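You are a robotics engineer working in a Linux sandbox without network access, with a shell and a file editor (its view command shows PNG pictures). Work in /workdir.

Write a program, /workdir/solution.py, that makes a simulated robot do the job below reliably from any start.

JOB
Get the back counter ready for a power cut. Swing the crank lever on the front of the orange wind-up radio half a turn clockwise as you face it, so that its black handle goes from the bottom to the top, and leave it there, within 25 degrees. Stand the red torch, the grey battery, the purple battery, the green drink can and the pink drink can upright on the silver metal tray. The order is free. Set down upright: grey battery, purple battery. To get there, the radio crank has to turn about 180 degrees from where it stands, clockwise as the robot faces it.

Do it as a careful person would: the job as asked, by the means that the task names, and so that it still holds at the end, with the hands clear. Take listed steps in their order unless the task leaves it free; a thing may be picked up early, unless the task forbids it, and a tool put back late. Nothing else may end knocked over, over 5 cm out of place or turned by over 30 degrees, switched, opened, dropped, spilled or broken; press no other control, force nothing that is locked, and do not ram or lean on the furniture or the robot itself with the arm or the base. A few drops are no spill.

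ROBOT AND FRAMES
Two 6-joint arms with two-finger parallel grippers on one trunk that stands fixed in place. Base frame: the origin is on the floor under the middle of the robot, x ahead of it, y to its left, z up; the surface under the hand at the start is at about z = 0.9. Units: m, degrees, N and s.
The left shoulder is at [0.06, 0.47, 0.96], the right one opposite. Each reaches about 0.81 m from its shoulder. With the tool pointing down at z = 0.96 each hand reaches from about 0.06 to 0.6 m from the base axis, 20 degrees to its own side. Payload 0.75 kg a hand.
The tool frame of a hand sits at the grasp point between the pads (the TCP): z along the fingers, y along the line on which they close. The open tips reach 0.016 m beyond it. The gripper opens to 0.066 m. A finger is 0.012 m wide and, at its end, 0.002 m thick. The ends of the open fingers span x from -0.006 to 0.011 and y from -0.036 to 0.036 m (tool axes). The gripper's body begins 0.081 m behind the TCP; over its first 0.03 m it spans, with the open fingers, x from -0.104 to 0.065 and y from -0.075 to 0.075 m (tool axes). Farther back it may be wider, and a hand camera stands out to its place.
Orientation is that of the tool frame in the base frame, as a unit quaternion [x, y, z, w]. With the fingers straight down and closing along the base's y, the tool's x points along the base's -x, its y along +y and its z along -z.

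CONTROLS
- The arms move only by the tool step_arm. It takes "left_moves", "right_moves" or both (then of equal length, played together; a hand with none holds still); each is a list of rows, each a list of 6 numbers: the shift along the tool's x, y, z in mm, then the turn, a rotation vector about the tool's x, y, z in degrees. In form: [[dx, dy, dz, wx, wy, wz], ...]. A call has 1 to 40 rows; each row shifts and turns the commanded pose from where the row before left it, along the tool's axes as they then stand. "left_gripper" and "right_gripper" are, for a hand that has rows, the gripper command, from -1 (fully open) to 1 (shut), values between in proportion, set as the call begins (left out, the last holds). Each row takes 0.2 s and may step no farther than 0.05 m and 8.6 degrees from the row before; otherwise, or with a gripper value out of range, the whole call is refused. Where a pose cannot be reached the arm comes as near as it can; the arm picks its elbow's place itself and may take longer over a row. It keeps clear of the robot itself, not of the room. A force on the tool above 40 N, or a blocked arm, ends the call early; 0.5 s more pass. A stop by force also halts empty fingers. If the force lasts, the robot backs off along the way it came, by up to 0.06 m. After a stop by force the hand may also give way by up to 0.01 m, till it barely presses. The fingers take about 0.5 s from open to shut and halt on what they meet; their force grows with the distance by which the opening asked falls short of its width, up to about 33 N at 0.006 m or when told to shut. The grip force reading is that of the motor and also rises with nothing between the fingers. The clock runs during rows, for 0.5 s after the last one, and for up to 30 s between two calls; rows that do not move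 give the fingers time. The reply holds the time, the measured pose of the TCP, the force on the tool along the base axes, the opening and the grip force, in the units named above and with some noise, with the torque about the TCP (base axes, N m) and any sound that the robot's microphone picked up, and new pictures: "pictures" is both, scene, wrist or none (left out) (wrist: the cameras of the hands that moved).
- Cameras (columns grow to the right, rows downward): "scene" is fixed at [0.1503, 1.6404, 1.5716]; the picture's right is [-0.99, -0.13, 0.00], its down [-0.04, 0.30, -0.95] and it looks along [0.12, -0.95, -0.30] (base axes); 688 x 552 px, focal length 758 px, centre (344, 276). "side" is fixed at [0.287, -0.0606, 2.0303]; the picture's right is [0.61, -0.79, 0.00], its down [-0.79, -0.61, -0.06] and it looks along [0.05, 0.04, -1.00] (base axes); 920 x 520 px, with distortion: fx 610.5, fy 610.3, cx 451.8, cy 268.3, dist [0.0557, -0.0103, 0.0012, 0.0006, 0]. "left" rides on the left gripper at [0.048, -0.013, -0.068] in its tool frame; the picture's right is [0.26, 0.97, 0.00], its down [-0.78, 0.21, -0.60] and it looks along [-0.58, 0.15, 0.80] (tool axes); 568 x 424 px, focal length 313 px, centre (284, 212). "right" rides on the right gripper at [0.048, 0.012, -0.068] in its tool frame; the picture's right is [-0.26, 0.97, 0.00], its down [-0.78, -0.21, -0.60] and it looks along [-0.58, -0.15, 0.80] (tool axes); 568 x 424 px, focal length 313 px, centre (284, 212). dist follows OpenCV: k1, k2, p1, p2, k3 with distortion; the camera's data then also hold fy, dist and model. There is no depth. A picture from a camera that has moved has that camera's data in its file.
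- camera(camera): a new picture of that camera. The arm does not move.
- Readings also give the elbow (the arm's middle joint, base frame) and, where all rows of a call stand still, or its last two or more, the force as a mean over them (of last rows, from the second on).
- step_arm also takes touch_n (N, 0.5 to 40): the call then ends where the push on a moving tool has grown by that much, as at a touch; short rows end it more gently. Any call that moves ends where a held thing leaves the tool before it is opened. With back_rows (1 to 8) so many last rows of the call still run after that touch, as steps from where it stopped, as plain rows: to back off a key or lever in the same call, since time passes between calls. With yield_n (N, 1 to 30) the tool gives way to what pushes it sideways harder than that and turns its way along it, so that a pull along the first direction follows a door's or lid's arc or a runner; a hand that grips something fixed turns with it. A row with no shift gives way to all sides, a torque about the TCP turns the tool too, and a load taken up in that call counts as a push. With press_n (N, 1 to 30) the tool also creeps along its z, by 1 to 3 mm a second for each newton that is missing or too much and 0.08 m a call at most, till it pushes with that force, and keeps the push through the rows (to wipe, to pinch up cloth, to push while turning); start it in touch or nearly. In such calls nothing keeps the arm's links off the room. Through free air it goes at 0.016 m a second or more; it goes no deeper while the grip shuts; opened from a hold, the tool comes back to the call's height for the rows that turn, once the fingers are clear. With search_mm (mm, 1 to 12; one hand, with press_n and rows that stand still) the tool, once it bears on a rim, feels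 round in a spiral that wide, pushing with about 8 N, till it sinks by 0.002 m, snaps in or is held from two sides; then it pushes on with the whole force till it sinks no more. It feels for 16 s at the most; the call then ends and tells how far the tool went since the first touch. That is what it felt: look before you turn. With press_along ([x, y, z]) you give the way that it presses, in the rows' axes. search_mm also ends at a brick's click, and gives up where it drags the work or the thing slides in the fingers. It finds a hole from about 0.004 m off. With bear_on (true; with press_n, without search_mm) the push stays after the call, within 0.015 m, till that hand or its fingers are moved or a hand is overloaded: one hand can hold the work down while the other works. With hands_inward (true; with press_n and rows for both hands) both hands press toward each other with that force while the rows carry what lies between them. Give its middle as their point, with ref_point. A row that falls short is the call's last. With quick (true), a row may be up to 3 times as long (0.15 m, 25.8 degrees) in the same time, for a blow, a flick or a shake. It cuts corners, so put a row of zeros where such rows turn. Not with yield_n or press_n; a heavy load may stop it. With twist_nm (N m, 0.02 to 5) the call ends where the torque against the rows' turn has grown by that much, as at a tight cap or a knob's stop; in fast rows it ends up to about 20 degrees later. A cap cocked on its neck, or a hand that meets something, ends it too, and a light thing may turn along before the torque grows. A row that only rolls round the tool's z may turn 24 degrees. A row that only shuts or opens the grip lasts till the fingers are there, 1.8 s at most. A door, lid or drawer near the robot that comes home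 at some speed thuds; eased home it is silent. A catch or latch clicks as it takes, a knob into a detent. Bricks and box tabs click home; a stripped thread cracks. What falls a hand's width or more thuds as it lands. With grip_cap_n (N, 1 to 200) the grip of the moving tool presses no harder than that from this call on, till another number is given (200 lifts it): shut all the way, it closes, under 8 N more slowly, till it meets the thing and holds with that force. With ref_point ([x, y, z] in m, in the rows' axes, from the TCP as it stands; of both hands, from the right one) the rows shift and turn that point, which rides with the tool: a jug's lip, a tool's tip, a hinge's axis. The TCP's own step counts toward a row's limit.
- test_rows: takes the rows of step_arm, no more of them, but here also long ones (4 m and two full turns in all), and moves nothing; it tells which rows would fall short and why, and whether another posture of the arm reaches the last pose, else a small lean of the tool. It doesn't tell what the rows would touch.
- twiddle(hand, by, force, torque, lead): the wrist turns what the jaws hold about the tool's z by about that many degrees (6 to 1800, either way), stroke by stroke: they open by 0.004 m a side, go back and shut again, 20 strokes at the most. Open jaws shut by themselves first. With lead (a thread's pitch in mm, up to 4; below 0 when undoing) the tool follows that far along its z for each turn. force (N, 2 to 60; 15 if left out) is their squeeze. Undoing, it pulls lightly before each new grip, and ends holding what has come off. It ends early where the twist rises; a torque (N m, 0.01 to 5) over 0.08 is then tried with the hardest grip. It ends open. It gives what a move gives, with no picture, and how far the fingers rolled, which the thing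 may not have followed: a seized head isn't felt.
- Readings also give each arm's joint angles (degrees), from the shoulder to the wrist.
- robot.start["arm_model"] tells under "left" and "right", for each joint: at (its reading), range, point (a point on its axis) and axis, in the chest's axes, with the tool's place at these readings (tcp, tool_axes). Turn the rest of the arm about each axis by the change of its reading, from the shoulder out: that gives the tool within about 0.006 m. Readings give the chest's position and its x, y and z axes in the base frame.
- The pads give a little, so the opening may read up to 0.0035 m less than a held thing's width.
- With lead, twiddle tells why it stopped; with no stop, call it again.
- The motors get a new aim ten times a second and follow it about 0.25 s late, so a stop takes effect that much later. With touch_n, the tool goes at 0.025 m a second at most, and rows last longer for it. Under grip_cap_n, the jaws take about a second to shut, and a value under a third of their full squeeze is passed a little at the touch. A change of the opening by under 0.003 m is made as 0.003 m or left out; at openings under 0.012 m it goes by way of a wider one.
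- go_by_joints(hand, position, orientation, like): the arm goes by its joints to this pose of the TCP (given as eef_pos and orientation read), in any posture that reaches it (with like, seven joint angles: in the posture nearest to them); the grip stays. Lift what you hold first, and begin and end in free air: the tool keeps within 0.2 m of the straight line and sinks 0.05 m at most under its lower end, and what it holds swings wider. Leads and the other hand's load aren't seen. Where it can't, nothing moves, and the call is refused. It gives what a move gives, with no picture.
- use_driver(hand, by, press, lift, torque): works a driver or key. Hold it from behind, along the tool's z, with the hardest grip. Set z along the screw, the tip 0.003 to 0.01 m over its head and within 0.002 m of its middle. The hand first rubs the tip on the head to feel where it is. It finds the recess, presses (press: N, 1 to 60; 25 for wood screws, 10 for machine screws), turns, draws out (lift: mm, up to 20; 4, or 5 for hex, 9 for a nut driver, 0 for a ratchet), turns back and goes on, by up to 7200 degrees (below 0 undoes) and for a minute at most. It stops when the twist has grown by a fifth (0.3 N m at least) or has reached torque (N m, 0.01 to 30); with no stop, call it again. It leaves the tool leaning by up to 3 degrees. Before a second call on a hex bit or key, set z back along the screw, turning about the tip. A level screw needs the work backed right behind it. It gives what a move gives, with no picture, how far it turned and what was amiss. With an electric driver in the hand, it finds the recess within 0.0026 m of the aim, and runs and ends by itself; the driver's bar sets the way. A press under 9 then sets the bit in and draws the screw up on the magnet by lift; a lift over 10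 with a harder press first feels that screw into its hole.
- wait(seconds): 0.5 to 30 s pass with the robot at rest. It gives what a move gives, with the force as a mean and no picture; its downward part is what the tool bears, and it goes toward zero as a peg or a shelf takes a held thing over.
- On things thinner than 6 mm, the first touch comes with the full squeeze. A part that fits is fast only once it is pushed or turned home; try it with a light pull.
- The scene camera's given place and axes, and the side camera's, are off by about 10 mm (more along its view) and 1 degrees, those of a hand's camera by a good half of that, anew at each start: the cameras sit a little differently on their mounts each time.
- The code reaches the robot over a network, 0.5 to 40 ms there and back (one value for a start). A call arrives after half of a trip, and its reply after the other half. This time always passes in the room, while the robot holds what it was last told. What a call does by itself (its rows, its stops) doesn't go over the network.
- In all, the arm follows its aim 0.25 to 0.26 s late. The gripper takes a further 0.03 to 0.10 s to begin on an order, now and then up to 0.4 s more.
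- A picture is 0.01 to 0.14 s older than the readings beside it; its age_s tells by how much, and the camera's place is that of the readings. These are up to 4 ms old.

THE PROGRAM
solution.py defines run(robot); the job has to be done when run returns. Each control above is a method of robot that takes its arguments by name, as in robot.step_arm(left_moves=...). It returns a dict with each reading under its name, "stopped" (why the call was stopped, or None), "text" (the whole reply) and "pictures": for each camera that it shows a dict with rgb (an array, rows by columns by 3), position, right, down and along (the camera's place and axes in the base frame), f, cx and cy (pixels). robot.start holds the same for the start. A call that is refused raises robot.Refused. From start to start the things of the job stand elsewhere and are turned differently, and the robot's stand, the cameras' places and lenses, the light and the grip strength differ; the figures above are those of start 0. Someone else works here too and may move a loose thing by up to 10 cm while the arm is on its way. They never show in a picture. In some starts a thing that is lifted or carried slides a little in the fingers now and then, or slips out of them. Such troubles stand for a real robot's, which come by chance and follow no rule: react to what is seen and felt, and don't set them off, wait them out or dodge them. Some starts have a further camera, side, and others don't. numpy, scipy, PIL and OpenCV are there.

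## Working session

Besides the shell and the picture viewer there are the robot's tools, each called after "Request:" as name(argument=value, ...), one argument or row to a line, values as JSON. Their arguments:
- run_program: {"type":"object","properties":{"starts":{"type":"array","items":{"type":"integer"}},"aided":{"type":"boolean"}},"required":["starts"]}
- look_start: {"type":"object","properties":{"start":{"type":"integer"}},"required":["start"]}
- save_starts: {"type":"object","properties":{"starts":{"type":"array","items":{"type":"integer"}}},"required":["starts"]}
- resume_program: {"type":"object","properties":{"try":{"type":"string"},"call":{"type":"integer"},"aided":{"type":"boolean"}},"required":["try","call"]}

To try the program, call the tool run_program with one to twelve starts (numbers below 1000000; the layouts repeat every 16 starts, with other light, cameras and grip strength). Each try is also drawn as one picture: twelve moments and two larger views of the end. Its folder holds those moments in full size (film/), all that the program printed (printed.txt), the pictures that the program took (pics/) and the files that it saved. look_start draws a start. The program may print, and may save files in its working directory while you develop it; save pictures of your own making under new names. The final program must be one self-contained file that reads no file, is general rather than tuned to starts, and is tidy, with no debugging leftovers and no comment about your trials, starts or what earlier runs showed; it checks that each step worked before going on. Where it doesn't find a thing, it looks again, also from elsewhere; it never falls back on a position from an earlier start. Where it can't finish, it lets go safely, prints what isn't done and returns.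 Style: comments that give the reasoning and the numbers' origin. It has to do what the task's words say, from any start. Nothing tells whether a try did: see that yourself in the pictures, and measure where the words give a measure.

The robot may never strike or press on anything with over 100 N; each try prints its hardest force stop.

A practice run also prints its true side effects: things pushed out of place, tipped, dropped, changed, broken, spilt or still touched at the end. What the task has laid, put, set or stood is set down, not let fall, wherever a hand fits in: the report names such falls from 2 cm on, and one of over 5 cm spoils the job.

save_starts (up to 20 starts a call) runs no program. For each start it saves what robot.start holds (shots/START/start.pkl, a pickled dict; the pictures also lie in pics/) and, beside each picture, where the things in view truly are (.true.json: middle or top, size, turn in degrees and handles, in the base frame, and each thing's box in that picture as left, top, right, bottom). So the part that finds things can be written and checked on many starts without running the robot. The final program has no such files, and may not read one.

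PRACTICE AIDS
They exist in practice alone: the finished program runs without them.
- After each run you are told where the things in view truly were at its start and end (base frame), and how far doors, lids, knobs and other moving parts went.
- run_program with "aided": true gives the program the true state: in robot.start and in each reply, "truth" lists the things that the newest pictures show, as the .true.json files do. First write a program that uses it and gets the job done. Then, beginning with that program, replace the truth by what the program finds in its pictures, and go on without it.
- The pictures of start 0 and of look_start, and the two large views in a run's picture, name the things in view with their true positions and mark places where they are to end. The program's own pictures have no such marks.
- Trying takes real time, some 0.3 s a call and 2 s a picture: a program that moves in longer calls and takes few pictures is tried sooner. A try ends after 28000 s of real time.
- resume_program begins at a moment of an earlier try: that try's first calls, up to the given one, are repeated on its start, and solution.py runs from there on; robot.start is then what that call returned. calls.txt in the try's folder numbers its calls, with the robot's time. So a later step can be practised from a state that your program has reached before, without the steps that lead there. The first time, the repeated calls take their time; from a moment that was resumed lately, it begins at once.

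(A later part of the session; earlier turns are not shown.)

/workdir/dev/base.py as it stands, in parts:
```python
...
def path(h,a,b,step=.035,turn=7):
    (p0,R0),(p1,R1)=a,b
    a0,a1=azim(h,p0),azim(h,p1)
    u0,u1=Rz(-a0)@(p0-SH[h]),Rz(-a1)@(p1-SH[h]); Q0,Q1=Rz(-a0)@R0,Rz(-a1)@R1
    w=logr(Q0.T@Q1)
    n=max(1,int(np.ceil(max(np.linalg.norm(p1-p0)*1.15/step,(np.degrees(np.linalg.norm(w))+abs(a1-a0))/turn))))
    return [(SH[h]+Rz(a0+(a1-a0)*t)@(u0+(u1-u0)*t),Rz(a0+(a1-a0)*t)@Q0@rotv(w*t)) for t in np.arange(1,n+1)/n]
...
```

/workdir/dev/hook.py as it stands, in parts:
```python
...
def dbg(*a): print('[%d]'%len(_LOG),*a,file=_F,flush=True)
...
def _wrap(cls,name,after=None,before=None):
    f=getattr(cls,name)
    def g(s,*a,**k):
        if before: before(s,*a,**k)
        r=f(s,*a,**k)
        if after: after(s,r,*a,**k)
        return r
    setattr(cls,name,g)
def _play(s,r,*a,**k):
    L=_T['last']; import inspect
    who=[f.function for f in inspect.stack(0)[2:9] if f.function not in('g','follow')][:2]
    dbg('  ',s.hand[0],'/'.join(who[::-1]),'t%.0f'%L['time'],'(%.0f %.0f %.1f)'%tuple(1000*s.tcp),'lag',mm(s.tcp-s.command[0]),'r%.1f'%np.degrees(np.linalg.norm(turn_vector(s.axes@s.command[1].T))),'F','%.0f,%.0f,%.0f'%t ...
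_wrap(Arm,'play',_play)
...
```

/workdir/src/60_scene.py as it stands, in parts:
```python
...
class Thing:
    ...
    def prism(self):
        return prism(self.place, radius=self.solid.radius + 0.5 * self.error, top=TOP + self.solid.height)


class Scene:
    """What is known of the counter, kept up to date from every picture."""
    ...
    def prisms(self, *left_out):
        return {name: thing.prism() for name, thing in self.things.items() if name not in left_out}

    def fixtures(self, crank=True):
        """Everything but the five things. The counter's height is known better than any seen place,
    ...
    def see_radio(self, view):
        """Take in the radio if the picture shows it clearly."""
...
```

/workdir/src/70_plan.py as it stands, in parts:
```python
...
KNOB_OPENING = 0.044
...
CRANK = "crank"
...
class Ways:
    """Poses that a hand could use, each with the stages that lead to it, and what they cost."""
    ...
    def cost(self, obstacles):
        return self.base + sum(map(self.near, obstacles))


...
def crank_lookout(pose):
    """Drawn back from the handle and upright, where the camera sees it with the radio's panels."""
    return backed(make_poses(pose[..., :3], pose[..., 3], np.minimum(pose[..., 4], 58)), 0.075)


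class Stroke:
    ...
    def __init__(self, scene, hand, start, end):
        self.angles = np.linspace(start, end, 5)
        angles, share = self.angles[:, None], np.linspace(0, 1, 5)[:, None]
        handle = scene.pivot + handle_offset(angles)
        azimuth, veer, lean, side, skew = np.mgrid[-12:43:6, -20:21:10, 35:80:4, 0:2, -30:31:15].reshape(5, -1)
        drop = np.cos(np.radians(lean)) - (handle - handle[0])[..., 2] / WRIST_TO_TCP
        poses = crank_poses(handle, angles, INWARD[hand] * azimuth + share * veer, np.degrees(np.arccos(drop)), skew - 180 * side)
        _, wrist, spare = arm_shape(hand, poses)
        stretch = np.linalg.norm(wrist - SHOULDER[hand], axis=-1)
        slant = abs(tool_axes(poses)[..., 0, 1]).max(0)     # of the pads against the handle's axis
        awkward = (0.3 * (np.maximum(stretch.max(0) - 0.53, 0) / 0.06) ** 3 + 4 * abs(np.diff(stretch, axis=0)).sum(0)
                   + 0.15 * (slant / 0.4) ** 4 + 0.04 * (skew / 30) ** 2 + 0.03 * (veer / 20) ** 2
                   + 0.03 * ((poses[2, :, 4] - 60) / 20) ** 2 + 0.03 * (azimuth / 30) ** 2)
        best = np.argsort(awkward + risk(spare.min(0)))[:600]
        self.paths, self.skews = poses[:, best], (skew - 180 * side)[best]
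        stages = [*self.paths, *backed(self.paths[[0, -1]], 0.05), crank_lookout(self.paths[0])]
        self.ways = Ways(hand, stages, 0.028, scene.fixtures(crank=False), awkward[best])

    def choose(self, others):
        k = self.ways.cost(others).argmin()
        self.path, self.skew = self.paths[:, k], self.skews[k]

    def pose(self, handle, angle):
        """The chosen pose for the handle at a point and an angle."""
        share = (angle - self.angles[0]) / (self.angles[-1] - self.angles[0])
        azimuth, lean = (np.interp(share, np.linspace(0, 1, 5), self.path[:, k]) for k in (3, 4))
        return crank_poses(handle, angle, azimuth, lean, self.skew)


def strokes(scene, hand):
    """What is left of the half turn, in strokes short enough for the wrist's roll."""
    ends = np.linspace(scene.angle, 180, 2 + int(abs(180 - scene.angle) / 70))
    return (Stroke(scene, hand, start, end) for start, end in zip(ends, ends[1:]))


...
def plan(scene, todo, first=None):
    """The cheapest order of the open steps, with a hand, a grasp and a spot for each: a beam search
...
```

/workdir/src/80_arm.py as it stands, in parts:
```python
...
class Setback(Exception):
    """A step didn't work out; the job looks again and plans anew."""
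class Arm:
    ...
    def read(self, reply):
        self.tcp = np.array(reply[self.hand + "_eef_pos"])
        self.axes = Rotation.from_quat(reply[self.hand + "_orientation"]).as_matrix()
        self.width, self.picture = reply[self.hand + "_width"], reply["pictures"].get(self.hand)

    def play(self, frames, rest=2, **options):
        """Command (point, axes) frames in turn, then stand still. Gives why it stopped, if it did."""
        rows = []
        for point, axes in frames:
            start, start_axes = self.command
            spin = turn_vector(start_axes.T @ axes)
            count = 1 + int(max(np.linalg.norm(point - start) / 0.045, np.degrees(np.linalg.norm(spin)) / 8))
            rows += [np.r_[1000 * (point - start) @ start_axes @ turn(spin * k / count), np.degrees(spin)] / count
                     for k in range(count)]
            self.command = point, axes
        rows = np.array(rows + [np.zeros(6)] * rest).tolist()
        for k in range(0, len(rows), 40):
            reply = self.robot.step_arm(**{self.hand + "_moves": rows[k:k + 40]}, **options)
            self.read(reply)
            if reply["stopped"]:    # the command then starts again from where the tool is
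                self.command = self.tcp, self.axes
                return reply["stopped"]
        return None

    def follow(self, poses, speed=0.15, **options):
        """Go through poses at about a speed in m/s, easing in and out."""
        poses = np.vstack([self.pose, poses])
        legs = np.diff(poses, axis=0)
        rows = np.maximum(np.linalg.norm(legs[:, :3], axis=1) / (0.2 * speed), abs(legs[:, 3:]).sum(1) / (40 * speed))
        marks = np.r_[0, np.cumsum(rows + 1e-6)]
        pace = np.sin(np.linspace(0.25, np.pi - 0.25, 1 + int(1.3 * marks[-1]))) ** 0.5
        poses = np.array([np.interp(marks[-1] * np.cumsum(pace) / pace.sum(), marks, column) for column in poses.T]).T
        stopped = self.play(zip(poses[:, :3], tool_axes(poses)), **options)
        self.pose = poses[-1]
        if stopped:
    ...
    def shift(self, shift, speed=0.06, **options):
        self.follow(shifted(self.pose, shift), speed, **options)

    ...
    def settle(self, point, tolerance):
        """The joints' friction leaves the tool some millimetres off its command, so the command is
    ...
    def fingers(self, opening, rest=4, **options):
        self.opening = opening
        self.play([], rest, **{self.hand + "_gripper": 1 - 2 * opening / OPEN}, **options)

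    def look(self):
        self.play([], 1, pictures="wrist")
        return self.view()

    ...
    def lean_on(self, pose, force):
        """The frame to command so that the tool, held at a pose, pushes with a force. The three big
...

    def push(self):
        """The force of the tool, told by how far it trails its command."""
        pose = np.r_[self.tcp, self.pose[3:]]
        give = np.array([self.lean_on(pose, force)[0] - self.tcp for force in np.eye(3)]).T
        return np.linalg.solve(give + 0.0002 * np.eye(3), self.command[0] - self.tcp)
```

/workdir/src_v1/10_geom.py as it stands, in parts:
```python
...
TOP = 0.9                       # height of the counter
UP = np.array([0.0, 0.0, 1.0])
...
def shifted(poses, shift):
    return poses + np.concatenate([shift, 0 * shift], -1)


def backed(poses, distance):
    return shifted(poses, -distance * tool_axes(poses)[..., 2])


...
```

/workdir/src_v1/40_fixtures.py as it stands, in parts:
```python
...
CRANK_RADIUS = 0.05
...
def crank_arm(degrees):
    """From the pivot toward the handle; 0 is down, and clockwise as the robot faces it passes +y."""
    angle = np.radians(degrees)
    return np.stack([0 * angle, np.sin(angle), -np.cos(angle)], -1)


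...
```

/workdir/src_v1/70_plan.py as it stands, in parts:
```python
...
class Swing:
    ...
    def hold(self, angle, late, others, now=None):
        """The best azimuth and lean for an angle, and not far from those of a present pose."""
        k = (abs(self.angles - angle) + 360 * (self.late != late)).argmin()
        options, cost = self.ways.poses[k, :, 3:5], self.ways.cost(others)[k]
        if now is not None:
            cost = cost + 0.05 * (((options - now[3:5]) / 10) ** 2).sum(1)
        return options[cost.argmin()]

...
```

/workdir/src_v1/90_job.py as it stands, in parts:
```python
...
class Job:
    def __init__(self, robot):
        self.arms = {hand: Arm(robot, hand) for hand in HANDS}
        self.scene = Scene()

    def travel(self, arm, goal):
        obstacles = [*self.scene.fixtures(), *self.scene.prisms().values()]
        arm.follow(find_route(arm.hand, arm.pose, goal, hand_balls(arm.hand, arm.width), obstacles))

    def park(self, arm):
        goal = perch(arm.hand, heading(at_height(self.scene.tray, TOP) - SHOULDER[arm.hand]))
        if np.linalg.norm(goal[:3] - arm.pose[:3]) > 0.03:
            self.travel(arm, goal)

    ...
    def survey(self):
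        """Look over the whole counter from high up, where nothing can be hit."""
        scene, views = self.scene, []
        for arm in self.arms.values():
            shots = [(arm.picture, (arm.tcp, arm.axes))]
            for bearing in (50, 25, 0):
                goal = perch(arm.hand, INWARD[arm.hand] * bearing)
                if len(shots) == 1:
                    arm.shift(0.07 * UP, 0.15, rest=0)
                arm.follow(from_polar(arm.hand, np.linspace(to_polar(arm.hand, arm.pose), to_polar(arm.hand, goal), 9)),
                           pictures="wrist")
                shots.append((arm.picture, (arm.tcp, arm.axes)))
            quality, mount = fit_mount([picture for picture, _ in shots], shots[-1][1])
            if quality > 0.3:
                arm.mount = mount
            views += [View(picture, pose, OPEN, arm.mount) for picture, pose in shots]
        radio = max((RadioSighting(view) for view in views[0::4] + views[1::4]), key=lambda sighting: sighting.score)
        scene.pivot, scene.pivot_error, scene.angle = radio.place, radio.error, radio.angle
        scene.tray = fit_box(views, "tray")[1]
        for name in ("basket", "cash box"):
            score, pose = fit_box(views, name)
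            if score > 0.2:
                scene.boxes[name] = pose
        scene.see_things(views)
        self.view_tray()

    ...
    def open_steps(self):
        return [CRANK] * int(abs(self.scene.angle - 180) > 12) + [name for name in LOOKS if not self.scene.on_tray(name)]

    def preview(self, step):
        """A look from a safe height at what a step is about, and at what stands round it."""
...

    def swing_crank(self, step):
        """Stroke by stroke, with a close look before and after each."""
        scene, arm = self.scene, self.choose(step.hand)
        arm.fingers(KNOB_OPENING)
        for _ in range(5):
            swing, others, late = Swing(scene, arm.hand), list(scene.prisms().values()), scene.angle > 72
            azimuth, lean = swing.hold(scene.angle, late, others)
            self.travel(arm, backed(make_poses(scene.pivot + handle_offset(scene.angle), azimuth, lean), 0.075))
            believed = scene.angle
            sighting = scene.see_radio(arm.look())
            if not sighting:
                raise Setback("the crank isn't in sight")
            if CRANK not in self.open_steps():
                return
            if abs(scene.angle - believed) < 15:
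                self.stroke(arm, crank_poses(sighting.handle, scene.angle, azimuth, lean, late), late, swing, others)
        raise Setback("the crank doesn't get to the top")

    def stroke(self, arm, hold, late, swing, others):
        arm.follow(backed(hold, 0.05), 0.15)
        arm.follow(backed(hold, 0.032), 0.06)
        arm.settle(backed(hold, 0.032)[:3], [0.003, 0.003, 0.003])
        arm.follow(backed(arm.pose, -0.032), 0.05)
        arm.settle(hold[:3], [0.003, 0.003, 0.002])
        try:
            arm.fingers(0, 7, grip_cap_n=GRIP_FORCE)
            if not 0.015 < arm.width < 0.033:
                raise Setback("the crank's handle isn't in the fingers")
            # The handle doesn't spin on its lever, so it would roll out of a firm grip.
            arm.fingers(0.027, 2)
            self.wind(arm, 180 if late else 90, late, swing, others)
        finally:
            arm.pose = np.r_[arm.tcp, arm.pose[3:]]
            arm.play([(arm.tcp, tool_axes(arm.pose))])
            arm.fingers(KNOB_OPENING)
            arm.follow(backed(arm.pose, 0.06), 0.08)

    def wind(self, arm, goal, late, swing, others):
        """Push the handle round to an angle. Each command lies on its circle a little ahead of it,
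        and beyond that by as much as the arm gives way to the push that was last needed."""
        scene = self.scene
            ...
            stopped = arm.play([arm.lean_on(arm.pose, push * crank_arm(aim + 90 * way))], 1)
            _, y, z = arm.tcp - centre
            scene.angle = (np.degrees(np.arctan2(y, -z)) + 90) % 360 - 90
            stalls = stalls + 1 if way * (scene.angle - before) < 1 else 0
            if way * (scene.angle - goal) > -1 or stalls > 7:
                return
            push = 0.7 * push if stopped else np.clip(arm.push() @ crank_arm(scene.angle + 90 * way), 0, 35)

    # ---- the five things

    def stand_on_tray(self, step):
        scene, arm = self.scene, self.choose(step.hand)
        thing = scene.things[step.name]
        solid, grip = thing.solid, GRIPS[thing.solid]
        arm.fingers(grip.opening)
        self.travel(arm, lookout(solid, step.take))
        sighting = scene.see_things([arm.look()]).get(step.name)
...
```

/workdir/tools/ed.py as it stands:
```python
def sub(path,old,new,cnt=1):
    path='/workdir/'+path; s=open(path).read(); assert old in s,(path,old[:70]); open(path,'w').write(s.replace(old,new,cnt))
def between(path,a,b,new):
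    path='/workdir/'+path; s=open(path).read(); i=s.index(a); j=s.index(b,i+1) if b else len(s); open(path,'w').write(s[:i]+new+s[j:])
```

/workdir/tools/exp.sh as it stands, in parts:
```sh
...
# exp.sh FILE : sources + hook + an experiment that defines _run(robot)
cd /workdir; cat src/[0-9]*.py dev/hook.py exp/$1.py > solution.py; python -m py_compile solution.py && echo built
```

```bash
cd /workdir && export OMP_NUM_THREADS=1 OPENBLAS_NUM_THREADS=1 && PYTHONPATH=tools python - <<'E'
from ed import *
sub('src/70_plan.py','''        self.ways = Ways(hand, stages, 0.028, scene.fixtures(crank=False), awkward[best])
''','''        # Wherever the tray's rim truly runs, the camera under the hand should stay above it.
        rim_level = prism(scene.pivot - [0.31, 0, 0], (0.2, 0.3), top=TOP + 0.014)
        self.ways = Ways(hand, stages, 0.028, [*scene.fixtures(crank=False), rim_level], awkward[best])
''')
# ---- arm
sub('src/80_arm.py','''        self.width, self.picture = reply[self.hand + "_width"], reply["pictures"].get(self.hand)
''','''        self.width, self.picture = reply[self.hand + "_width"], reply["pictures"].get(self.hand)
        self.reply = reply
''')
sub('src/80_arm.py','''                return reply["stopped"]
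        return None
''','''                return reply["stopped"]
            if self.hand + " hand out of reach" in reply["text"]:
                self.reset()
                return "a pose is out of reach"
        return None

    def reset(self):
        """The robot cuts short a command that it can't reach, without telling where to. Sending
        the arm to where it is makes the command known again."""
        self.command = self.tcp, self.axes
        self.read(self.robot.go_by_joints(hand=self.hand, position=self.tcp.tolist(), like=self.reply[self.hand + "_joint angles"],
                                          orientation=self.reply[self.hand + "_orientation"]))
''')
between('src/80_arm.py','\n    def push(self):',None,'')
# ---- job
sub('src/90_job.py','arm.shift(0.07 * UP, 0.15, rest=0)','arm.follow(arm.pose + [0, 0, 0.05, 0, 10, 0], rest=0)')
between('src/90_job.py','    def swing_crank','    # ---- the five things','''    def swing_crank(self, step):
        """Stroke by stroke, with a close look before and after each."""
        scene, arm = self.scene, self.choose(step.hand)
        arm.fingers(KNOB_OPENING)
        for _ in range(7):
            stroke, believed = next(strokes(scene, arm.hand)), scene.angle
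            stroke.choose(list(scene.prisms().values()))
            self.travel(arm, crank_lookout(stroke.path[0]))
            sighting = scene.see_radio(arm.look())
            if not sighting:
                raise Setback("the crank isn't in sight")
            if CRANK not in self.open_steps():
                return
            if abs(scene.angle - believed) < 15:
                self.take_handle(arm, stroke.pose(sighting.handle, scene.angle))
                try:
                    self.wind(arm, stroke)
                finally:
                    self.leave_handle(arm)
        raise Setback("the crank doesn't get to the top")

    def take_handle(self, arm, hold):
        """Come down on the handle from above and behind: on its way down and out the hand stays a
        little over its command, so it can't sink on to the tray."""
        near = shifted(backed(hold, 0.035), 0.004 * UP)
        arm.follow(shifted(backed(hold, 0.06), 0.015 * UP))
        arm.follow(near, 0.06)
        arm.settle(near[:3], [0.003, 0.003, 0.005])
        arm.shift(hold[:3] - arm.tcp + 0.003 * UP, 0.05)
        arm.settle(hold[:3], [0.003, 0.0025, 0.0025])
        arm.fingers(0, 5, grip_cap_n=200)
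        if not 0.016 < arm.width < 0.032:
            self.leave_handle(arm)
            raise Setback("the crank's handle isn't in the fingers")

    def leave_handle(self, arm):
        """Stop pushing, open and draw back. Moving in lets the hand sink, so the command is first
        raised through the slack that the shoulder's friction leaves."""
        arm.pose = np.r_[arm.tcp, arm.pose[3:]]
        arm.play([(arm.tcp, arm.axes)])
        arm.fingers(KNOB_OPENING)
        arm.follow([shifted(arm.pose, 0.015 * UP), shifted(backed(arm.pose, 0.06), 0.02 * UP)], 0.08)

    def wind(self, arm, stroke):
        """Lead the handle round to the end of a stroke. Each command lies a few degrees ahead of
        it, and beyond that by as much as the arm gives way to the push. That push grows while the
        crank stays behind and drops when it runs ahead."""
        scene, goal = self.scene, stroke.angles[-1]
        centre, way = arm.tcp - CRANK_RADIUS * crank_arm(scene.angle), np.sign(goal - scene.angle)
        stalls = 0
        while way * (goal - scene.angle) > 2 and stalls < 12:
            before, aim = scene.angle, scene.angle + 8 * way
            arm.pose = stroke.pose(arm.tcp + CRANK_RADIUS * (crank_arm(aim) - crank_arm(before)), aim)
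            stopped = arm.play([arm.lean_on(arm.pose, self.push * crank_arm(aim + 90 * way))], 1)
            _, y, z = arm.tcp - centre
            if abs(np.hypot(y, z) - CRANK_RADIUS) > 0.013 or arm.width < 0.016:
                raise Setback("the crank's handle slipped out")
            scene.angle = (np.degrees(np.arctan2(y, -z)) + 90) % 360 - 90
            stalls += way * (scene.angle - before) < 2
            # A degree of the crank is 0.9 mm, for which the arm pushes with about 0.3 N.
            self.push = np.clip(self.push + (-2 if stopped and "force" in stopped else 0.3 * way * (aim - scene.angle)), 0, 30)
        self.push = max(self.push - 2, 0)

''')
sub('src/90_job.py','''        self.scene = Scene()

''','''        self.scene = Scene()
        self.push = 2.0     # what the crank takes, as far as is known

''')
sub('dev/hook.py',"'push',s.push().round(),","'push %.0f'%_T['job'].push,")
E
python dev/p2.py | awk 'NR%4==1||NR%4==2' | paste - - | cut -c1-170
cat > exp/crank.py <<'E'

def _run(robot):
    j=Job(robot); j.survey()
    try:
        step=plan(j.scene,[CRANK])[1][0]; j.preview(step); step=plan(j.scene,[CRANK])[1][0]; j.swing_crank(step)
    except Setback as e: print('Setback',e); dbg('Setback',e)
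    for a in j.arms.values(): j.park(a)
_wrap(Stroke,'choose',lambda s,r,o:dbg('STROKE',s.angles[[0,-1]].round(),s.path[[0,-1],3:].round().tolist(),s.skew,'cost %.2f'%s.ways.cost(o).min()))
E
tools/exp.sh crank
```

```text
1 [ 0.735 -0.16 ] right [1232.91    1.11] 0.3s	    c 0.72 az  18> 38 lean 47>56 skew    0 len 0.551>0.551 spare 29 slant 0.33 gap rim   5 fix  22 things  33
2 [ 0.735 -0.16 ] right [1349.33    0.74] 0.3s	    c 0.36 az  18> 38 lean 47>56 skew    0 len 0.551>0.551 spare 29 slant 0.33 gap rim  29 fix  22 things  87
3 [0.685 0.09 ] left [   1.39 1033.84] 0.3s	    c 1.02 az  -6> 14 lean 50>59 skew    0 len 0.553>0.554 spare 30 slant 0.37 gap rim   4 fix  23 things  72
5 [ 0.685 -0.11 ] right [45.37  0.83] 0.3s	    c 0.48 az   6> 16 lean 47>56 skew  -15 len 0.550>0.547 spare 29 slant 0.33 gap rim  14 fix  21 things 121
6 [0.685 0.09 ] left [   0.83 1266.89] 0.3s	    c 0.49 az  -6> 14 lean 47>56 skew  -15 len 0.563>0.559 spare 24 slant 0.30 gap rim  17 fix  21 things  64
7 [0.735 0.14 ] left [   1.54 1711.53] 0.3s	    c 1.17 az -12>  8 lean 50>59 skew    0 len 0.555>0.546 spare 29 slant 0.40 gap rim   3 fix  23 things 153
8 [0.735 0.14 ] left [   1.28 1236.8 ] 0.3s	    c 0.81 az -12>  8 lean 47>56 skew  -30 len 0.565>0.553 spare 23 slant 0.28 gap rim  18 fix  16 things  17
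9 [0.685 0.04 ] left [1.7  7.65] 0.3s	    c 1.26 az -18>  2 lean 50>59 skew    0 len 0.570>0.560 spare 20 slant 0.45 gap rim   5 fix  23 things  92
10 [0.685 0.09 ] left [   0.85 1027.25] 0.3s	    c 0.51 az  -6> 14 lean 47>56 skew  -15 len 0.563>0.559 spare 24 slant 0.30 gap rim  12 fix  21 things  66
11 [ 0.735 -0.06 ] right [64.06  3.34] 0.3s	    c 1.99 az  18> 38 lean 54>63 skew    0 len 0.585>0.587 spare  9 slant 0.31 gap rim   1 fix  23 things  69
12 [0.685 0.14 ] left [   0.56 1226.65] 0.3s	    c 0.26 az   0> 20 lean 47>56 skew  -15 len 0.540>0.541 spare 37 slant 0.24 gap rim  35 fix  21 things 106
13 [0.735 0.09 ] left [   2.18 1225.46] 0.3s	    c 1.73 az -18>  2 lean 50>59 skew    0 len 0.577>0.564 spare 16 slant 0.45 gap rim   1 fix  23 things 103
14 [0.685 0.14 ] left [   1.3  1226.59] 0.3s	    c 0.95 az   0> 20 lean 47>56 skew  -15 len 0.540>0.541 spare 37 slant 0.24 gap rim   6 fix  21 things 182
15 [ 0.735 -0.16 ] right [1230.87    1.1 ] 0.3s	    c 0.70 az  12> 32 lean 47>56 skew    0 len 0.555>0.549 spare 28 slant 0.35 gap rim   6 fix  22 things  50
16 [0.685 0.09 ] left [   1.47 1027.85] 0.3s	    c 1.10 az  -6> 14 lean 50>59 skew    0 len 0.553>0.554 spare 30 slant 0.37 gap rim   1 fix  23 things  51
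20 [0.685 0.14 ] left [   1.19 1228.19] 0.3s	    c 0.85 az -12>  8 lean 50>59 skew  -15 len 0.514>0.507 spare 44 slant 0.30 gap rim   4 fix  21 things 170
built
```

Request:
run_program(
  starts=[13,11,2],
  aided=true,
)

```text
start 13: the program ran to its end; ended at 195 s after 91 calls; force stops 0; side effects: none; picture: runs/015_start13/film.png
truly, at the start (base frame, m): radio crank middle [0.707, 0.09, 0.961], turned to 0.0 degrees (shut 0.0, open 360.0); torch battery middle [0.55, -0.272, 0.93], turned -109.0 degrees; baking tray middle [0.486, 0.162, 0.909], turned 19.0 degrees; torch middle [0.511, -0.193, 0.975], turned -20.0 degrees; torch battery middle [0.59, -0.151, 0.93], turned -27.0 degrees; drink can middle [0.358, 0.552, 0.967], turned 108.0 degrees; drink can middle [0.414, 0.413, 0.967], turned -176.0 degrees; wind-up radio power switch middle [0.72, 0.2, 1.035], turned to 0.0 degrees (shut 0.0, open 90.0)
truly, at the end (base frame, m): radio crank middle [0.707, 0.089, 1.009], turned to 182.6 degrees (shut 0.0, open 360.0); torch battery middle [0.55, -0.272, 0.93], turned -109.0 degrees; baking tray middle [0.484, 0.163, 0.909], turned 19.0 degrees; torch middle [0.511, -0.193, 0.975], turned -20.0 degrees; torch battery middle [0.59, -0.151, 0.93], turned -27.0 degrees; drink can middle [0.358, 0.552, 0.967], turned 108.0 degrees; drink can middle [0.414, 0.413, 0.967], turned -176.0 degrees
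truly, parts that move: radio crank turns from 0 (shut) to 360 (open) degrees: 0 at the start, -1.4 to 182.6 on the way, 182.6 at the end; wind-up radio power switch turns from 0 (shut) to 90 (open) degrees: 0 at the start, 0 to 0 on the way, 0 at the end
calls 92 time 195.1 cpu 30

start 11: the program ran to its end; ended at 306 s after 179 calls; force stops 44, the hardest at 40 N; side effects: none; picture: runs/015_start11/film.png
truly, at the start (base frame, m): radio crank middle [0.707, -0.06, 0.961], turned to 0.0 degrees (shut 0.0, open 360.0); torch battery middle [0.504, -0.425, 0.93], turned -14.0 degrees; baking tray middle [0.481, -0.014, 0.909], turned 8.0 degrees; torch middle [0.474, -0.337, 0.975], turned -178.0 degrees; torch battery middle [0.547, -0.265, 0.93], turned -126.0 degrees; drink can middle [0.361, 0.348, 0.967], turned 121.0 degrees; drink can middle [0.393, 0.243, 0.967], turned 161.0 degrees; pod key middle [0.615, 0.265, 0.904], turned -72.0 degrees; pod key middle [0.616, 0.321, 0.904], turned -78.0 degrees; wind-up radio power switch middle [0.72, 0.05, 1.035], turned to 0.0 degrees (shut 0.0, open 90.0)
truly, at the end (base frame, m): radio crank middle [0.707, -0.039, 0.996], turned to 118.4 degrees (shut 0.0, open 360.0); torch battery middle [0.504, -0.425, 0.93], turned -14.0 degrees; baking tray middle [0.473, -0.017, 0.909], turned 6.0 degrees; torch middle [0.474, -0.337, 0.975], turned -178.0 degrees; torch battery middle [0.547, -0.265, 0.93], turned -126.0 degrees; drink can middle [0.361, 0.348, 0.967], turned 121.0 degrees; drink can middle [0.393, 0.243, 0.967], turned 161.0 degrees
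truly, parts that move: radio crank turns from 0 (shut) to 360 (open) degrees: 0 at the start, 0 to 118.4 on the way, 118.4 at the end; wind-up radio power switch turns from 0 (shut) to 90 (open) degrees: 0 at the start, 0 to 0 on the way, 0 at the end
Setback the crank doesn't get to the top
calls 180 time 305.9 cpu 31

start 2: the program ran to its end; ended at 177 s after 84 calls; force stops 0; side effects: none; picture: runs/015_start2/film.png
truly, at the start (base frame, m): radio crank middle [0.707, -0.16, 0.961], turned to 0.0 degrees (shut 0.0, open 360.0); torch battery middle [0.519, -0.614, 0.93], turned -22.0 degrees; baking tray middle [0.408, -0.135, 0.909], turned -87.0 degrees; torch middle [0.41, -0.465, 0.975], turned -179.0 degrees; torch battery middle [0.596, -0.366, 0.93], turned -98.0 degrees; drink can middle [0.389, 0.263, 0.967], turned 38.0 degrees; drink can middle [0.363, 0.148, 0.967], turned 133.0 degrees; pod key middle [0.586, 0.3, 0.904], turned -90.0 degrees; pod key middle [0.586, 0.243, 0.904], turned -84.0 degrees
truly, at the end (base frame, m): radio crank middle [0.707, -0.161, 1.009], turned to 182.7 degrees (shut 0.0, open 360.0); torch battery middle [0.519, -0.614, 0.93], turned -22.0 degrees; baking tray middle [0.408, -0.135, 0.909], turned -87.0 degrees; torch middle [0.41, -0.465, 0.975], turned -179.0 degrees; torch battery middle [0.596, -0.366, 0.93], turned -98.0 degrees; drink can middle [0.389, 0.263, 0.967], turned 38.0 degrees; drink can middle [0.363, 0.148, 0.967], turned 133.0 degrees
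truly, parts that move: radio crank turns from 0 (shut) to 360 (open) degrees: 0 at the start, 0 to 182.8 on the way, 182.7 at the end; wind-up radio power switch turns from 0 (shut) to 90 (open) degrees: 0 at the start, 0 to 0 on the way, 0 at the end
calls 85 time 177.2 cpu 28
```

```bash
cd /workdir && awk -v a=18 -v b=112 -F'[][]' '$2>=a&&$2<=b' runs/015_start11/trace.txt | grep -v "/look t" | sed 's/swing_crank\///; s/(right hand): the force.*/F/' | cut -c1-140
```

```text
[18] see purple battery 1.14 seen 0.63 rng 0.28 at (546.6 -267.1) err (-1.2 -2.7) tilt 0 axis [-0.1 -2. ]
[18] radio ('0.54 -3', '(742.1 -65.1 985.0)') 0.0 (-2.2 3.2 -0.5)
[18] PLAN 3.53 ['crankr'] None None
[19]    r fingers t73 (464 -235 1120.6) lag (-2.4 -1.8 0.6) r1.1 F -8,-3,-2 w43.9 g0
[19] STROKE [-3. 58.] [[18.0, 55.0, -3.0], [38.0, 63.0, 71.0]] 0 cost 2.05
[20]    r travel t76 (620 -90 982.0) lag (1.9 -3.3 3.9) r0.5 F -15,-14,0 w43.9 g0
[21] radio ('0.59 -2', '(743.1 -65.1 985.0)') 0.0 (5.2 -6.2 -1.4)
[22]    r take_handle t79 (631 -81 988.1) lag (-0.1 1.0 5.1) r0.8 F -18,-15,-1 w43.9 g0
[23]    r take_handle t81 (651 -74 961.9) lag (0.0 0.9 4.2) r0.6 F -21,-16,-0 w43.9 g0
[24]    r take_handle/shift t83 (678 -65 935.4) lag (0.3 2.3 3.1) r0.8 F -24,-20,0 w43.9 g0
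[25]    r take_handle/fingers t84 (679 -65 935.1) lag (1.0 1.9 2.8) r0.7 F -28,-22,0 w22.6 g31
[26] STOPPED  F
[26]    r wind t86 (680 -62 934.9) lag (0.0 0.0 0.0) r0.0 F 24,21,5 w21.6 g31 ang -2 push 2 [21. 55.  7.]
[27] STOPPED  F
[27]    r wind t87 (681 -62 935.1) lag (0.0 0.0 0.0) r0.0 F -1,-2,-0 w21.2 g31 ang 2 push 0 [22. 55. 12.]
[28] STOPPED  F
[28]    r wind t88 (681 -62 935.1) lag (0.0 0.0 0.0) r0.0 F -2,-2,0 w21.1 g31 ang 2 push 0 [22. 55. 12.]
[29] STOPPED  F
[29]    r wind t89 (682 -61 935.0) lag (0.0 0.0 0.0) r0.0 F 13,12,5 w20.9 g31 ang 2 push 0 [22. 55. 12.]
[30] STOPPED  F
[30]    r wind t90 (682 -60 935.2) lag (0.0 0.0 0.0) r0.0 F 1,2,2 w20.8 g31 ang 3 push 0 [23. 55. 13.]
[31]    r wind t91 (682 -59 935.2) lag (0.1 -5.6 -1.0) r1.2 F -15,-13,2 w20.5 g31 ang 4 push 0 [23. 55. 14.]
[32] STOPPED  F
[32]    r wind t92 (682 -58 935.4) lag (0.0 0.0 0.0) r0.0 F -1,-1,2 w20.5 g31 ang 5 push 2 [23. 55. 16.]
[33]    r wind t93 (682 -57 935.4) lag (0.1 -6.2 -1.3) r1.1 F -15,-11,2 w20.4 g31 ang 6 push 0 [24. 56. 17.]
[34] STOPPED  F
[34]    r wind t94 (682 -57 935.5) lag (0.0 0.0 0.0) r0.0 F -2,-1,0 w20.3 g32 ang 7 push 2 [24. 56. 18.]
[35]    r wind t94 (682 -57 935.5) lag (0.1 -6.8 -1.6) r1.2 F -28,-22,-0 w20.3 g31 ang 7 push 0 [24. 56. 18.]
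[36] STOPPED  F
[36]    r wind t95 (682 -56 935.8) lag (0.0 0.0 0.0) r0.0 F 5,4,3 w20.3 g31 ang 8 push 2 [24. 56. 19.]
[37] STOPPED  F
[37]    r wind t96 (682 -56 935.9) lag (0.0 0.0 0.0) r0.0 F -3,-2,-1 w20.2 g31 ang 8 push 0 [24. 56. 19.]
[38]    r wind t97 (682 -56 936.0) lag (-0.1 -6.4 -1.4) r1.3 F -31,-24,-1 w20.2 g31 ang 8 push 0 [24. 56. 19.]
[39] STOPPED  F
[39]    r leave_handle t98 (682 -56 935.9) lag (0.0 0.0 0.0) r0.0 F -2,-0,2 w20.2 g31
[40]    r leave_handle/fingers t100 (682 -56 935.9) lag (0.0 0.0 0.0) r0.1 F -1,-1,-0 w44.1 g0
[41]    r leave_handle t102 (639 -77 972.1) lag (2.1 -0.4 -17.6) r1.4 F 15,11,-4 w44.1 g0
[41] STROKE [ 9. 66.] [[24.0, 55.0, 10.0], [44.0, 65.0, 82.0]] 0 cost 1.79
[42]    r travel t104 (622 -85 961.9) lag (1.3 -2.2 -16.7) r1.3 F 20,16,-2 w44.1 g0
[43] radio ('0.61 9', '(744.1 -64.9 985.0)') 10.9 (5.8 -5.5 -1.0)
[44]    r take_handle t107 (631 -76 993.3) lag (-2.8 0.8 8.9) r1.2 F -18,-14,-2 w44.1 g0
[45]    r take_handle t109 (650 -66 968.8) lag (-3.0 2.0 9.7) r1.0 F -22,-16,-2 w44.1 g0
[46]    r settle/shift t110 (653 -69 962.6) lag (-2.0 1.1 11.3) r0.9 F -3,-1,4 w44.1 g0
[47]    r take_handle/shift t112 (679 -57 936.6) lag (-1.7 0.6 9.9) r0.9 F -26,-19,-1 w44.1 g0
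[48]    r take_handle/fingers t114 (680 -57 936.6) lag (-1.3 0.8 9.9) r0.9 F -17,-11,1 w22.4 g31
[49]    r wind t115 (680 -56 936.2) lag (1.0 -6.8 -2.4) r1.2 F -31,-25,-5 w21.3 g31 ang 9 push 0 [27. 56. 20.]
[50]    r wind t116 (680 -56 936.2) lag (2.8 -11.1 -5.1) r1.5 F -23,-21,-3 w21.1 g32 ang 10 push 3 [27. 56. 21.]
[51] STOPPED  F
[51]    r wind t116 (680 -56 936.2) lag (0.0 0.0 0.0) r0.0 F 1,1,1 w21.1 g31 ang 10 push 5 [27. 56. 21.]
[52] STOPPED  F
[52]    r wind t117 (681 -56 936.0) lag (0.0 0.0 0.0) r0.0 F 11,9,4 w20.9 g31 ang 10 push 3 [27. 56. 21.]
[53] STOPPED  F
[53]    r wind t119 (681 -55 936.2) lag (0.0 0.0 0.0) r0.0 F -3,-1,1 w20.9 g31 ang 11 push 1 [27. 56. 22.]
[54] STOPPED  F
[54]    r wind t120 (681 -54 936.3) lag (0.0 0.0 0.0) r0.0 F -0,-0,2 w20.8 g31 ang 11 push 0 [28. 56. 23.]
[55] STOPPED  F
[55]    r wind t121 (681 -54 936.3) lag (0.0 0.0 0.0) r0.0 F 1,1,3 w20.5 g31 ang 12 push 0 [28. 56. 24.]
[56] STOPPED  F
[56]    r wind t122 (681 -53 936.3) lag (0.0 0.0 0.0) r0.0 F 1,1,3 w20.5 g31 ang 13 push 0 [28. 56. 24.]
[57] STOPPED  F
[57]    r wind t123 (681 -52 936.6) lag (0.0 0.0 0.0) r0.0 F 2,1,3 w20.4 g31 ang 13 push 0 [28. 56. 25.]
[58]    r wind t124 (681 -52 936.7) lag (-0.1 -6.5 -2.1) r1.6 F -25,-19,-1 w20.3 g31 ang 14 push 0 [29. 56. 27.]
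[59] STOPPED  F
[59]    r wind t125 (681 -52 936.9) lag (0.0 0.0 0.0) r0.0 F -3,-1,2 w20.3 g31 ang 15 push 2 [29. 56. 27.]
[60]    r wind t126 (681 -51 937.0) lag (0.4 -6.7 -2.8) r1.3 F -25,-18,-1 w20.2 g31 ang 15 push 0 [29. 56. 28.]
[61]    r leave_handle t127 (682 -51 936.8) lag (0.3 0.3 -0.2) r0.4 F 14,10,3 w20.2 g31
[62]    r leave_handle/fingers t129 (681 -50 937.3) lag (0.1 0.8 0.3) r0.3 F -2,-2,1 w43.9 g0
[63]    r leave_handle t132 (640 -77 972.6) lag (2.0 -1.7 -17.8) r1.6 F 24,17,-0 w44.2 g0
[63] STROKE [16. 71.] [[24.0, 55.0, 19.0], [44.0, 65.0, 87.0]] 0 cost 1.66
[64]    r travel t135 (620 -79 988.6) lag (-2.3 -2.8 8.7) r0.6 F -15,-13,-1 w44.2 g0
[65] radio ('0.56 15', '(742.2 -64.6 985.0)') 17.1 (3.9 -6.0 -0.8)
[66]    r take_handle t138 (629 -70 995.5) lag (-3.0 0.7 9.9) r0.7 F -19,-15,-4 w44.2 g0
[67]    r take_handle t140 (648 -61 970.4) lag (-2.3 1.8 10.1) r0.9 F -14,-11,0 w44.2 g0
[68]    r settle/shift t141 (651 -62 964.0) lag (-1.9 2.0 11.8) r0.7 F -9,-7,3 w44.2 g0
[69]    r take_handle/shift t142 (677 -51 936.8) lag (-1.5 1.5 9.4) r0.8 F -27,-20,-1 w44.2 g0
[70]    r take_handle/fingers t144 (678 -52 936.5) lag (-1.3 1.0 9.1) r0.7 F -23,-17,-0 w22.0 g31
[71] STOPPED  F
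[71]    r wind t146 (678 -50 937.1) lag (0.0 0.0 0.0) r0.0 F 3,2,1 w21.1 g31 ang 15 push 1 [27. 56. 28.]
[72] STOPPED  F
[72]    r wind t147 (679 -49 937.0) lag (0.0 0.0 0.0) r0.0 F 18,16,5 w20.9 g31 ang 17 push 0 [27. 56. 30.]
[73] STOPPED  F
[73]    r wind t148 (679 -48 937.4) lag (0.0 0.0 0.0) r0.0 F 6,5,2 w20.7 g31 ang 18 push 0 [28. 56. 32.]
[74]    r wind t149 (680 -47 937.1) lag (0.9 -6.0 -3.1) r1.7 F 2,1,2 w20.0 g30 ang 20 push 0 [28. 56. 34.]
[75]    r wind t150 (680 -47 937.1) lag (2.4 -10.3 -7.4) r2.0 F -26,-23,-3 w19.9 g31 ang 20 push 2 [29. 56. 34.]
[76] STOPPED  F
[76]    r wind t150 (680 -47 937.0) lag (0.0 0.0 0.0) r0.0 F 8,7,2 w19.9 g31 ang 20 push 5 [29. 56. 34.]
[77] STOPPED  F
[77]    r wind t152 (680 -47 937.1) lag (0.0 0.0 0.0) r0.0 F 4,4,2 w19.8 g31 ang 20 push 3 [29. 56. 35.]
[78]    r wind t152 (680 -46 937.1) lag (0.9 -7.2 -4.3) r1.5 F -19,-16,-1 w19.6 g31 ang 21 push 1 [29. 57. 35.]
[79] STOPPED  F
[79]    r wind t153 (680 -46 937.0) lag (0.0 0.0 0.0) r0.0 F 15,11,5 w19.5 g31 ang 21 push 3 [29. 57. 35.]
[80] STOPPED  F
[80]    r wind t154 (681 -46 936.9) lag (0.0 0.0 0.0) r0.0 F -4,-4,0 w19.2 g31 ang 21 push 1 [29. 57. 36.]
[81] STOPPED  F
[81]    r wind t156 (681 -45 936.8) lag (0.0 0.0 0.0) r0.0 F 23,17,6 w19.1 g31 ang 22 push 0 [29. 57. 36.]
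[82] STOPPED  F
[82]    r wind t157 (681 -45 936.9) lag (0.0 0.0 0.0) r0.0 F -6,-5,-0 w19.0 g31 ang 22 push 0 [29. 57. 37.]
[83]    r wind t158 (682 -44 937.2) lag (0.6 -5.0 -2.8) r0.9 F 5,4,5 w19.0 g31 ang 22 push 0 [29. 57. 37.]
[84]    r leave_handle t159 (682 -44 937.2) lag (0.1 -0.1 0.0) r0.3 F 8,5,2 w18.9 g30
[85]    r leave_handle/fingers t161 (682 -42 939.6) lag (-0.3 1.7 2.4) r0.5 F 23,18,5 w43.6 g0
[86]    r leave_handle t163 (640 -70 971.5) lag (1.6 -1.4 -18.6) r1.3 F 24,18,-1 w43.8 g0
[86] STROKE [24. 76.] [[24.0, 59.0, 28.0], [44.0, 70.0, 90.0]] 0 cost 1.48
[87]    r travel t167 (616 -71 987.3) lag (-2.5 -0.8 8.3) r0.5 F -16,-12,1 w43.8 g0
[88] radio ('0.58 24', '(743.5 -66.0 985.0)') 25.0 (5.3 -6.2 -1.2)
[89]    r take_handle t171 (629 -67 994.9) lag (-2.7 -0.5 10.2) r1.0 F -18,-15,-0 w43.8 g0
[90]    r take_handle t173 (648 -56 971.3) lag (-2.5 0.9 10.4) r0.9 F -18,-15,-1 w43.8 g0
[91]    r settle/shift t174 (650 -57 965.5) lag (-2.3 -0.1 13.0) r1.0 F -6,-4,6 w43.8 g0
[92]    r take_handle/shift t176 (678 -43 939.3) lag (-2.4 1.8 10.4) r0.9 F -24,-20,2 w43.8 g0
[93]    r take_handle/fingers t178 (679 -44 938.1) lag (-1.4 0.9 9.2) r0.6 F -4,-2,3 w20.3 g31
[94]    r wind t179 (680 -43 937.8) lag (0.6 -5.3 -3.6) r1.8 F -9,-9,-0 w19.6 g31 ang 24 push 0 [27. 60. 37.]
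[95]    r wind t180 (680 -43 938.0) lag (2.1 -9.3 -8.0) r2.3 F -26,-25,-4 w19.6 g32 ang 25 push 2 [27. 60. 38.]
[96] STOPPED  F
[96]    r wind t181 (680 -42 938.3) lag (0.0 0.0 0.0) r0.0 F -2,-2,-0 w19.5 g31 ang 25 push 4 [28. 60. 39.]
[97]    r wind t182 (680 -41 938.7) lag (2.4 -9.2 -8.7) r1.8 F 1,-2,0 w19.5 g31 ang 26 push 2 [28. 60. 40.]
[98]    r wind t183 (681 -40 939.2) lag (4.3 -12.0 -13.9) r2.1 F 7,3,-2 w19.5 g31 ang 27 push 5 [28. 61. 41.]
[99]    r wind t184 (680 -40 939.6) lag (5.4 -15.6 -19.4) r3.0 F -24,-26,-7 w19.4 g31 ang 28 push 6 [29. 61. 43.]
[100] STOPPED  F
[100]    r wind t184 (681 -39 940.1) lag (0.0 0.0 0.0) r0.0 F 13,11,2 w19.4 g31 ang 29 push 9 [29. 61. 44.]
[101]    r wind t185 (680 -38 940.8) lag (5.7 -14.9 -20.4) r3.0 F -6,-9,-5 w19.2 g31 ang 30 push 7 [30. 61. 45.]
[102]    r wind t186 (681 -37 941.5) lag (7.7 -18.1 -26.3) r3.7 F -12,-15,-7 w19.2 g30 ang 32 push 9 [30. 61. 47.]
[103] STOPPED  F
[103]    r wind t187 (681 -36 942.1) lag (0.0 0.0 0.0) r0.0 F 17,13,3 w19.1 g31 ang 33 push 11 [31. 62. 48.]
[104] STOPPED  F
[104]    r wind t189 (681 -35 942.7) lag (0.0 0.0 0.0) r0.0 F 17,14,1 w19.0 g31 ang 34 push 9 [31. 62. 49.]
[105]    r wind t190 (681 -34 943.3) lag (5.5 -14.1 -22.9) r3.3 F -27,-27,-8 w19.0 g31 ang 35 push 7 [31. 62. 51.]
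[106]    r leave_handle t191 (681 -34 943.3) lag (0.1 -0.1 0.0) r0.1 F -4,-4,-2 w19.0 g31
[107]    r leave_handle/fingers t193 (681 -35 943.1) lag (0.3 -0.3 -0.2) r0.1 F 15,13,2 w43.9 g0
[108]    r leave_handle t195 (638 -64 973.3) lag (2.2 -1.5 -18.0) r1.5 F 22,17,-1 w43.9 g0
[108] STROKE [37. 84.] [[30.0, 59.0, 24.0], [30.0, 70.0, 78.0]] -15 cost 1.17
[109]    r travel t200 (620 -68 989.7) lag (-2.4 0.5 5.1) r0.2 F 1,3,3 w43.9 g0
[110] radio ('0.54 37', '(743.1 -66.2 985.0)') 38.1 (4.3 -6.0 -0.7)
[111]    r take_handle t204 (629 -61 1001.6) lag (-3.6 -0.0 10.4) r0.8 F -17,-15,-2 w43.9 g0
[112]    r take_handle t205 (649 -48 977.1) lag (-2.6 1.5 9.8) r1.0 F -21,-18,-1 w43.9 g0
```

```bash
cd /workdir && grep "wind\|STROKE\|radio" runs/015_start13/trace.txt | sed 's/swing_crank\///' | cut -c1-140
```

```text
[18] radio ('0.57 5', '(747.9 90.3 985.0)') 0.0 (0.6 -1.0 2.8)
[19] STROKE [ 5. 63.] [[-18.0, 55.0, -13.0], [2.0, 64.0, 52.0]] -15 cost 1.75
[21] radio ('0.65 -1', '(744.7 96.6 985.0)') 0.0 (6.4 5.5 -0.2)
[27]    l wind t89 (681 96 935.2) lag (-1.7 -10.4 -1.1) r2.4 F 24,-22,5 w20.4 g28 ang -1 push 2 [-17.  55. -10.]
[28]    l wind t90 (682 96 935.1) lag (-4.5 -14.5 -1.3) r2.1 F 22,-23,5 w20.4 g28 ang -1 push 4 [-17.  55. -10.]
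[29]    l wind t90 (682 96 935.1) lag (-6.9 -19.0 -1.9) r2.4 F 13,-19,4 w20.4 g28 ang -1 push 7 [-17.  55.  -9.]
[30]    l wind t91 (682 96 935.1) lag (-9.0 -23.0 -2.6) r2.6 F 17,-22,4 w20.5 g28 ang -0 push 9 [-17.  55.  -9.]
[31]    l wind t92 (682 97 935.2) lag (-11.5 -26.7 -3.5) r2.3 F 10,-18,3 w20.5 g27 ang 0 push 11 [-17.  55.  -8.]
[32]    l wind t93 (682 98 935.2) lag (-13.6 -31.0 -5.1) r3.0 F 5,-16,2 w20.5 g28 ang 1 push 13 [-16.  55.  -7.]
[33]    l wind t94 (682 99 935.2) lag (-16.0 -34.4 -6.3) r3.0 F 16,-26,4 w20.6 g28 ang 2 push 16 [-16.  55.  -6.]
[34]    l wind t95 (682 100 934.9) lag (-17.4 -38.3 -9.0) r3.6 F 14,-26,1 w20.6 g28 ang 3 push 18 [-16.  55.  -5.]
[35]    l wind t96 (682 100 935.0) lag (-20.0 -42.2 -10.6) r3.9 F 5,-20,2 w20.6 g28 ang 4 push 20 [-16.  55.  -4.]
[36]    l wind t97 (682 102 935.1) lag (-21.6 -45.1 -12.9) r3.9 F 12,-27,3 w20.6 g28 ang 5 push 22 [-15.  56.  -3.]
[37]    l wind t98 (682 104 935.5) lag (-23.7 -47.6 -16.4) r4.2 F 1,-21,-1 w20.8 g28 ang 6 push 24 [-15.  56.  -1.]
[38]    l wind t99 (683 106 935.6) lag (-24.8 -50.1 -21.7) r4.6 F 11,-28,-1 w20.8 g28 ang 9 push 25 [-14.  56.   2.]
[39]    l wind t100 (683 107 936.0) lag (-26.0 -53.2 -26.5) r5.0 F 4,-26,-3 w20.9 g28 ang 11 push 27 [-13.  56.   5.]
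[40]    l wind t101 (683 109 936.2) lag (-28.1 -56.2 -31.1) r5.5 F 5,-26,-4 w21.0 g28 ang 12 push 29 [-13.  56.   6.]
[43] STROKE [14. 69.] [[-18.0, 51.0, -21.0], [2.0, 62.0, 43.0]] -30 cost 1.04
[45] radio ('0.62 14', '(744.4 97.3 985.0)') 15.6 (5.5 6.4 -0.0)
[52]    l wind t120 (681 114 934.6) lag (-25.5 -49.6 -33.5) r5.1 F 12,-29,-0 w19.4 g28 ang 14 push 28 [-15.  52. -10.]
[53]    l wind t121 (683 119 937.2) lag (-25.0 -48.4 -40.3) r5.2 F 16,-33,-3 w19.4 g28 ang 19 push 29 [-13.  53.  -3.]
[54]    l wind t122 (685 124 940.7) lag (-23.2 -45.5 -51.0) r5.8 F 15,-30,-7 w19.7 g27 ang 26 push 29 [-11.  54.   4.]
[55]    l wind t123 (687 129 944.9) lag (-22.0 -41.9 -62.2) r6.4 F -4,-14,-15 w19.7 g28 ang 33 push 30 [-8. 55. 13.]
[56]    l wind t124 (688 133 949.3) lag (-19.3 -37.8 -72.9) r7.1 F 6,-21,-16 w19.7 g28 ang 40 push 30 [-6. 56. 21.]
[57]    l wind t125 (689 136 954.5) lag (-16.7 -33.0 -80.9) r7.6 F -7,-11,-20 w19.7 g28 ang 47 push 30 [-3. 58. 28.]
[58]    l wind t126 (689 140 959.9) lag (-13.8 -26.4 -88.2) r8.0 F -4,-11,-22 w19.7 g28 ang 54 push 30 [-1. 60. 36.]
[59]    l wind t127 (690 144 970.0) lag (-9.1 -19.0 -89.3) r8.2 F -16,-2,-22 w20.0 g28 ang 62 push 30 [ 2. 62. 44.]
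[62] STROKE [ 74. 127.] [[0.0, 67.0, 47.0], [0.0, 80.0, 97.0]] -30 cost 0.21
[64] radio ('0.67 79', '(742.0 96.5 985.0)') 78.8 (3.1 7.4 -0.0)
[70]    l wind t150 (678 146 980.4) lag (0.3 -3.8 -88.3) r8.0 F -4,-0,-25 w22.6 g28 ang 79 push 27 [ 0. 70. 58.]
[71]    l wind t151 (680 145 988.7) lag (4.3 0.1 -87.9) r8.3 F 2,-5,-24 w21.8 g28 ang 85 push 27 [ 0. 72. 64.]
[72]    l wind t152 (682 142 1000.2) lag (8.9 6.4 -81.8) r7.5 F 4,-1,-22 w20.6 g28 ang 94 push 27 [ 0. 74. 73.]
[73]    l wind t154 (681 133 1015.3) lag (12.8 12.8 -65.0) r6.2 F 3,8,-19 w20.2 g28 ang 109 push 25 [ 0. 78. 87.]
[76] STROKE [131. 180.] [[0.0, 75.0, -50.0], [-10.0, 80.0, 0.0]] -180 cost 0.10
[78] radio ('0.70 130', '(741.4 95.9 985.0)') 129.9 (1.8 6.7 -0.4)
[83]    l wind t177 (676 129 1025.4) lag (14.6 22.1 -39.2) r5.0 F -15,19,-12 w21.6 g28 ang 130 push 19 [ -1.  76. -43.]
[84]    l wind t178 (676 118 1032.9) lag (15.6 21.0 -26.4) r3.9 F 8,-1,-4 w21.4 g28 ang 141 push 18 [ -4.  78. -31.]
[85]    l wind t180 (675 107 1035.8) lag (14.9 21.9 -12.7) r3.5 F 6,4,-1 w21.4 g28 ang 157 push 15 [ -7.  80. -16.]
[86]    l wind t181 (674 98 1035.7) lag (14.2 23.4 -2.0) r3.5 F -1,9,2 w22.0 g28 ang 170 push 14 [-10.  80.  -2.]
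[89] STROKE [179. 180.] [[-12.0, 79.0, -1.0], [-12.0, 79.0, 0.0]] -180 cost 0.08
[91] radio ('0.70 181', '(741.6 96.2 985.0)') 182.6 (1.8 6.5 0.1)
```

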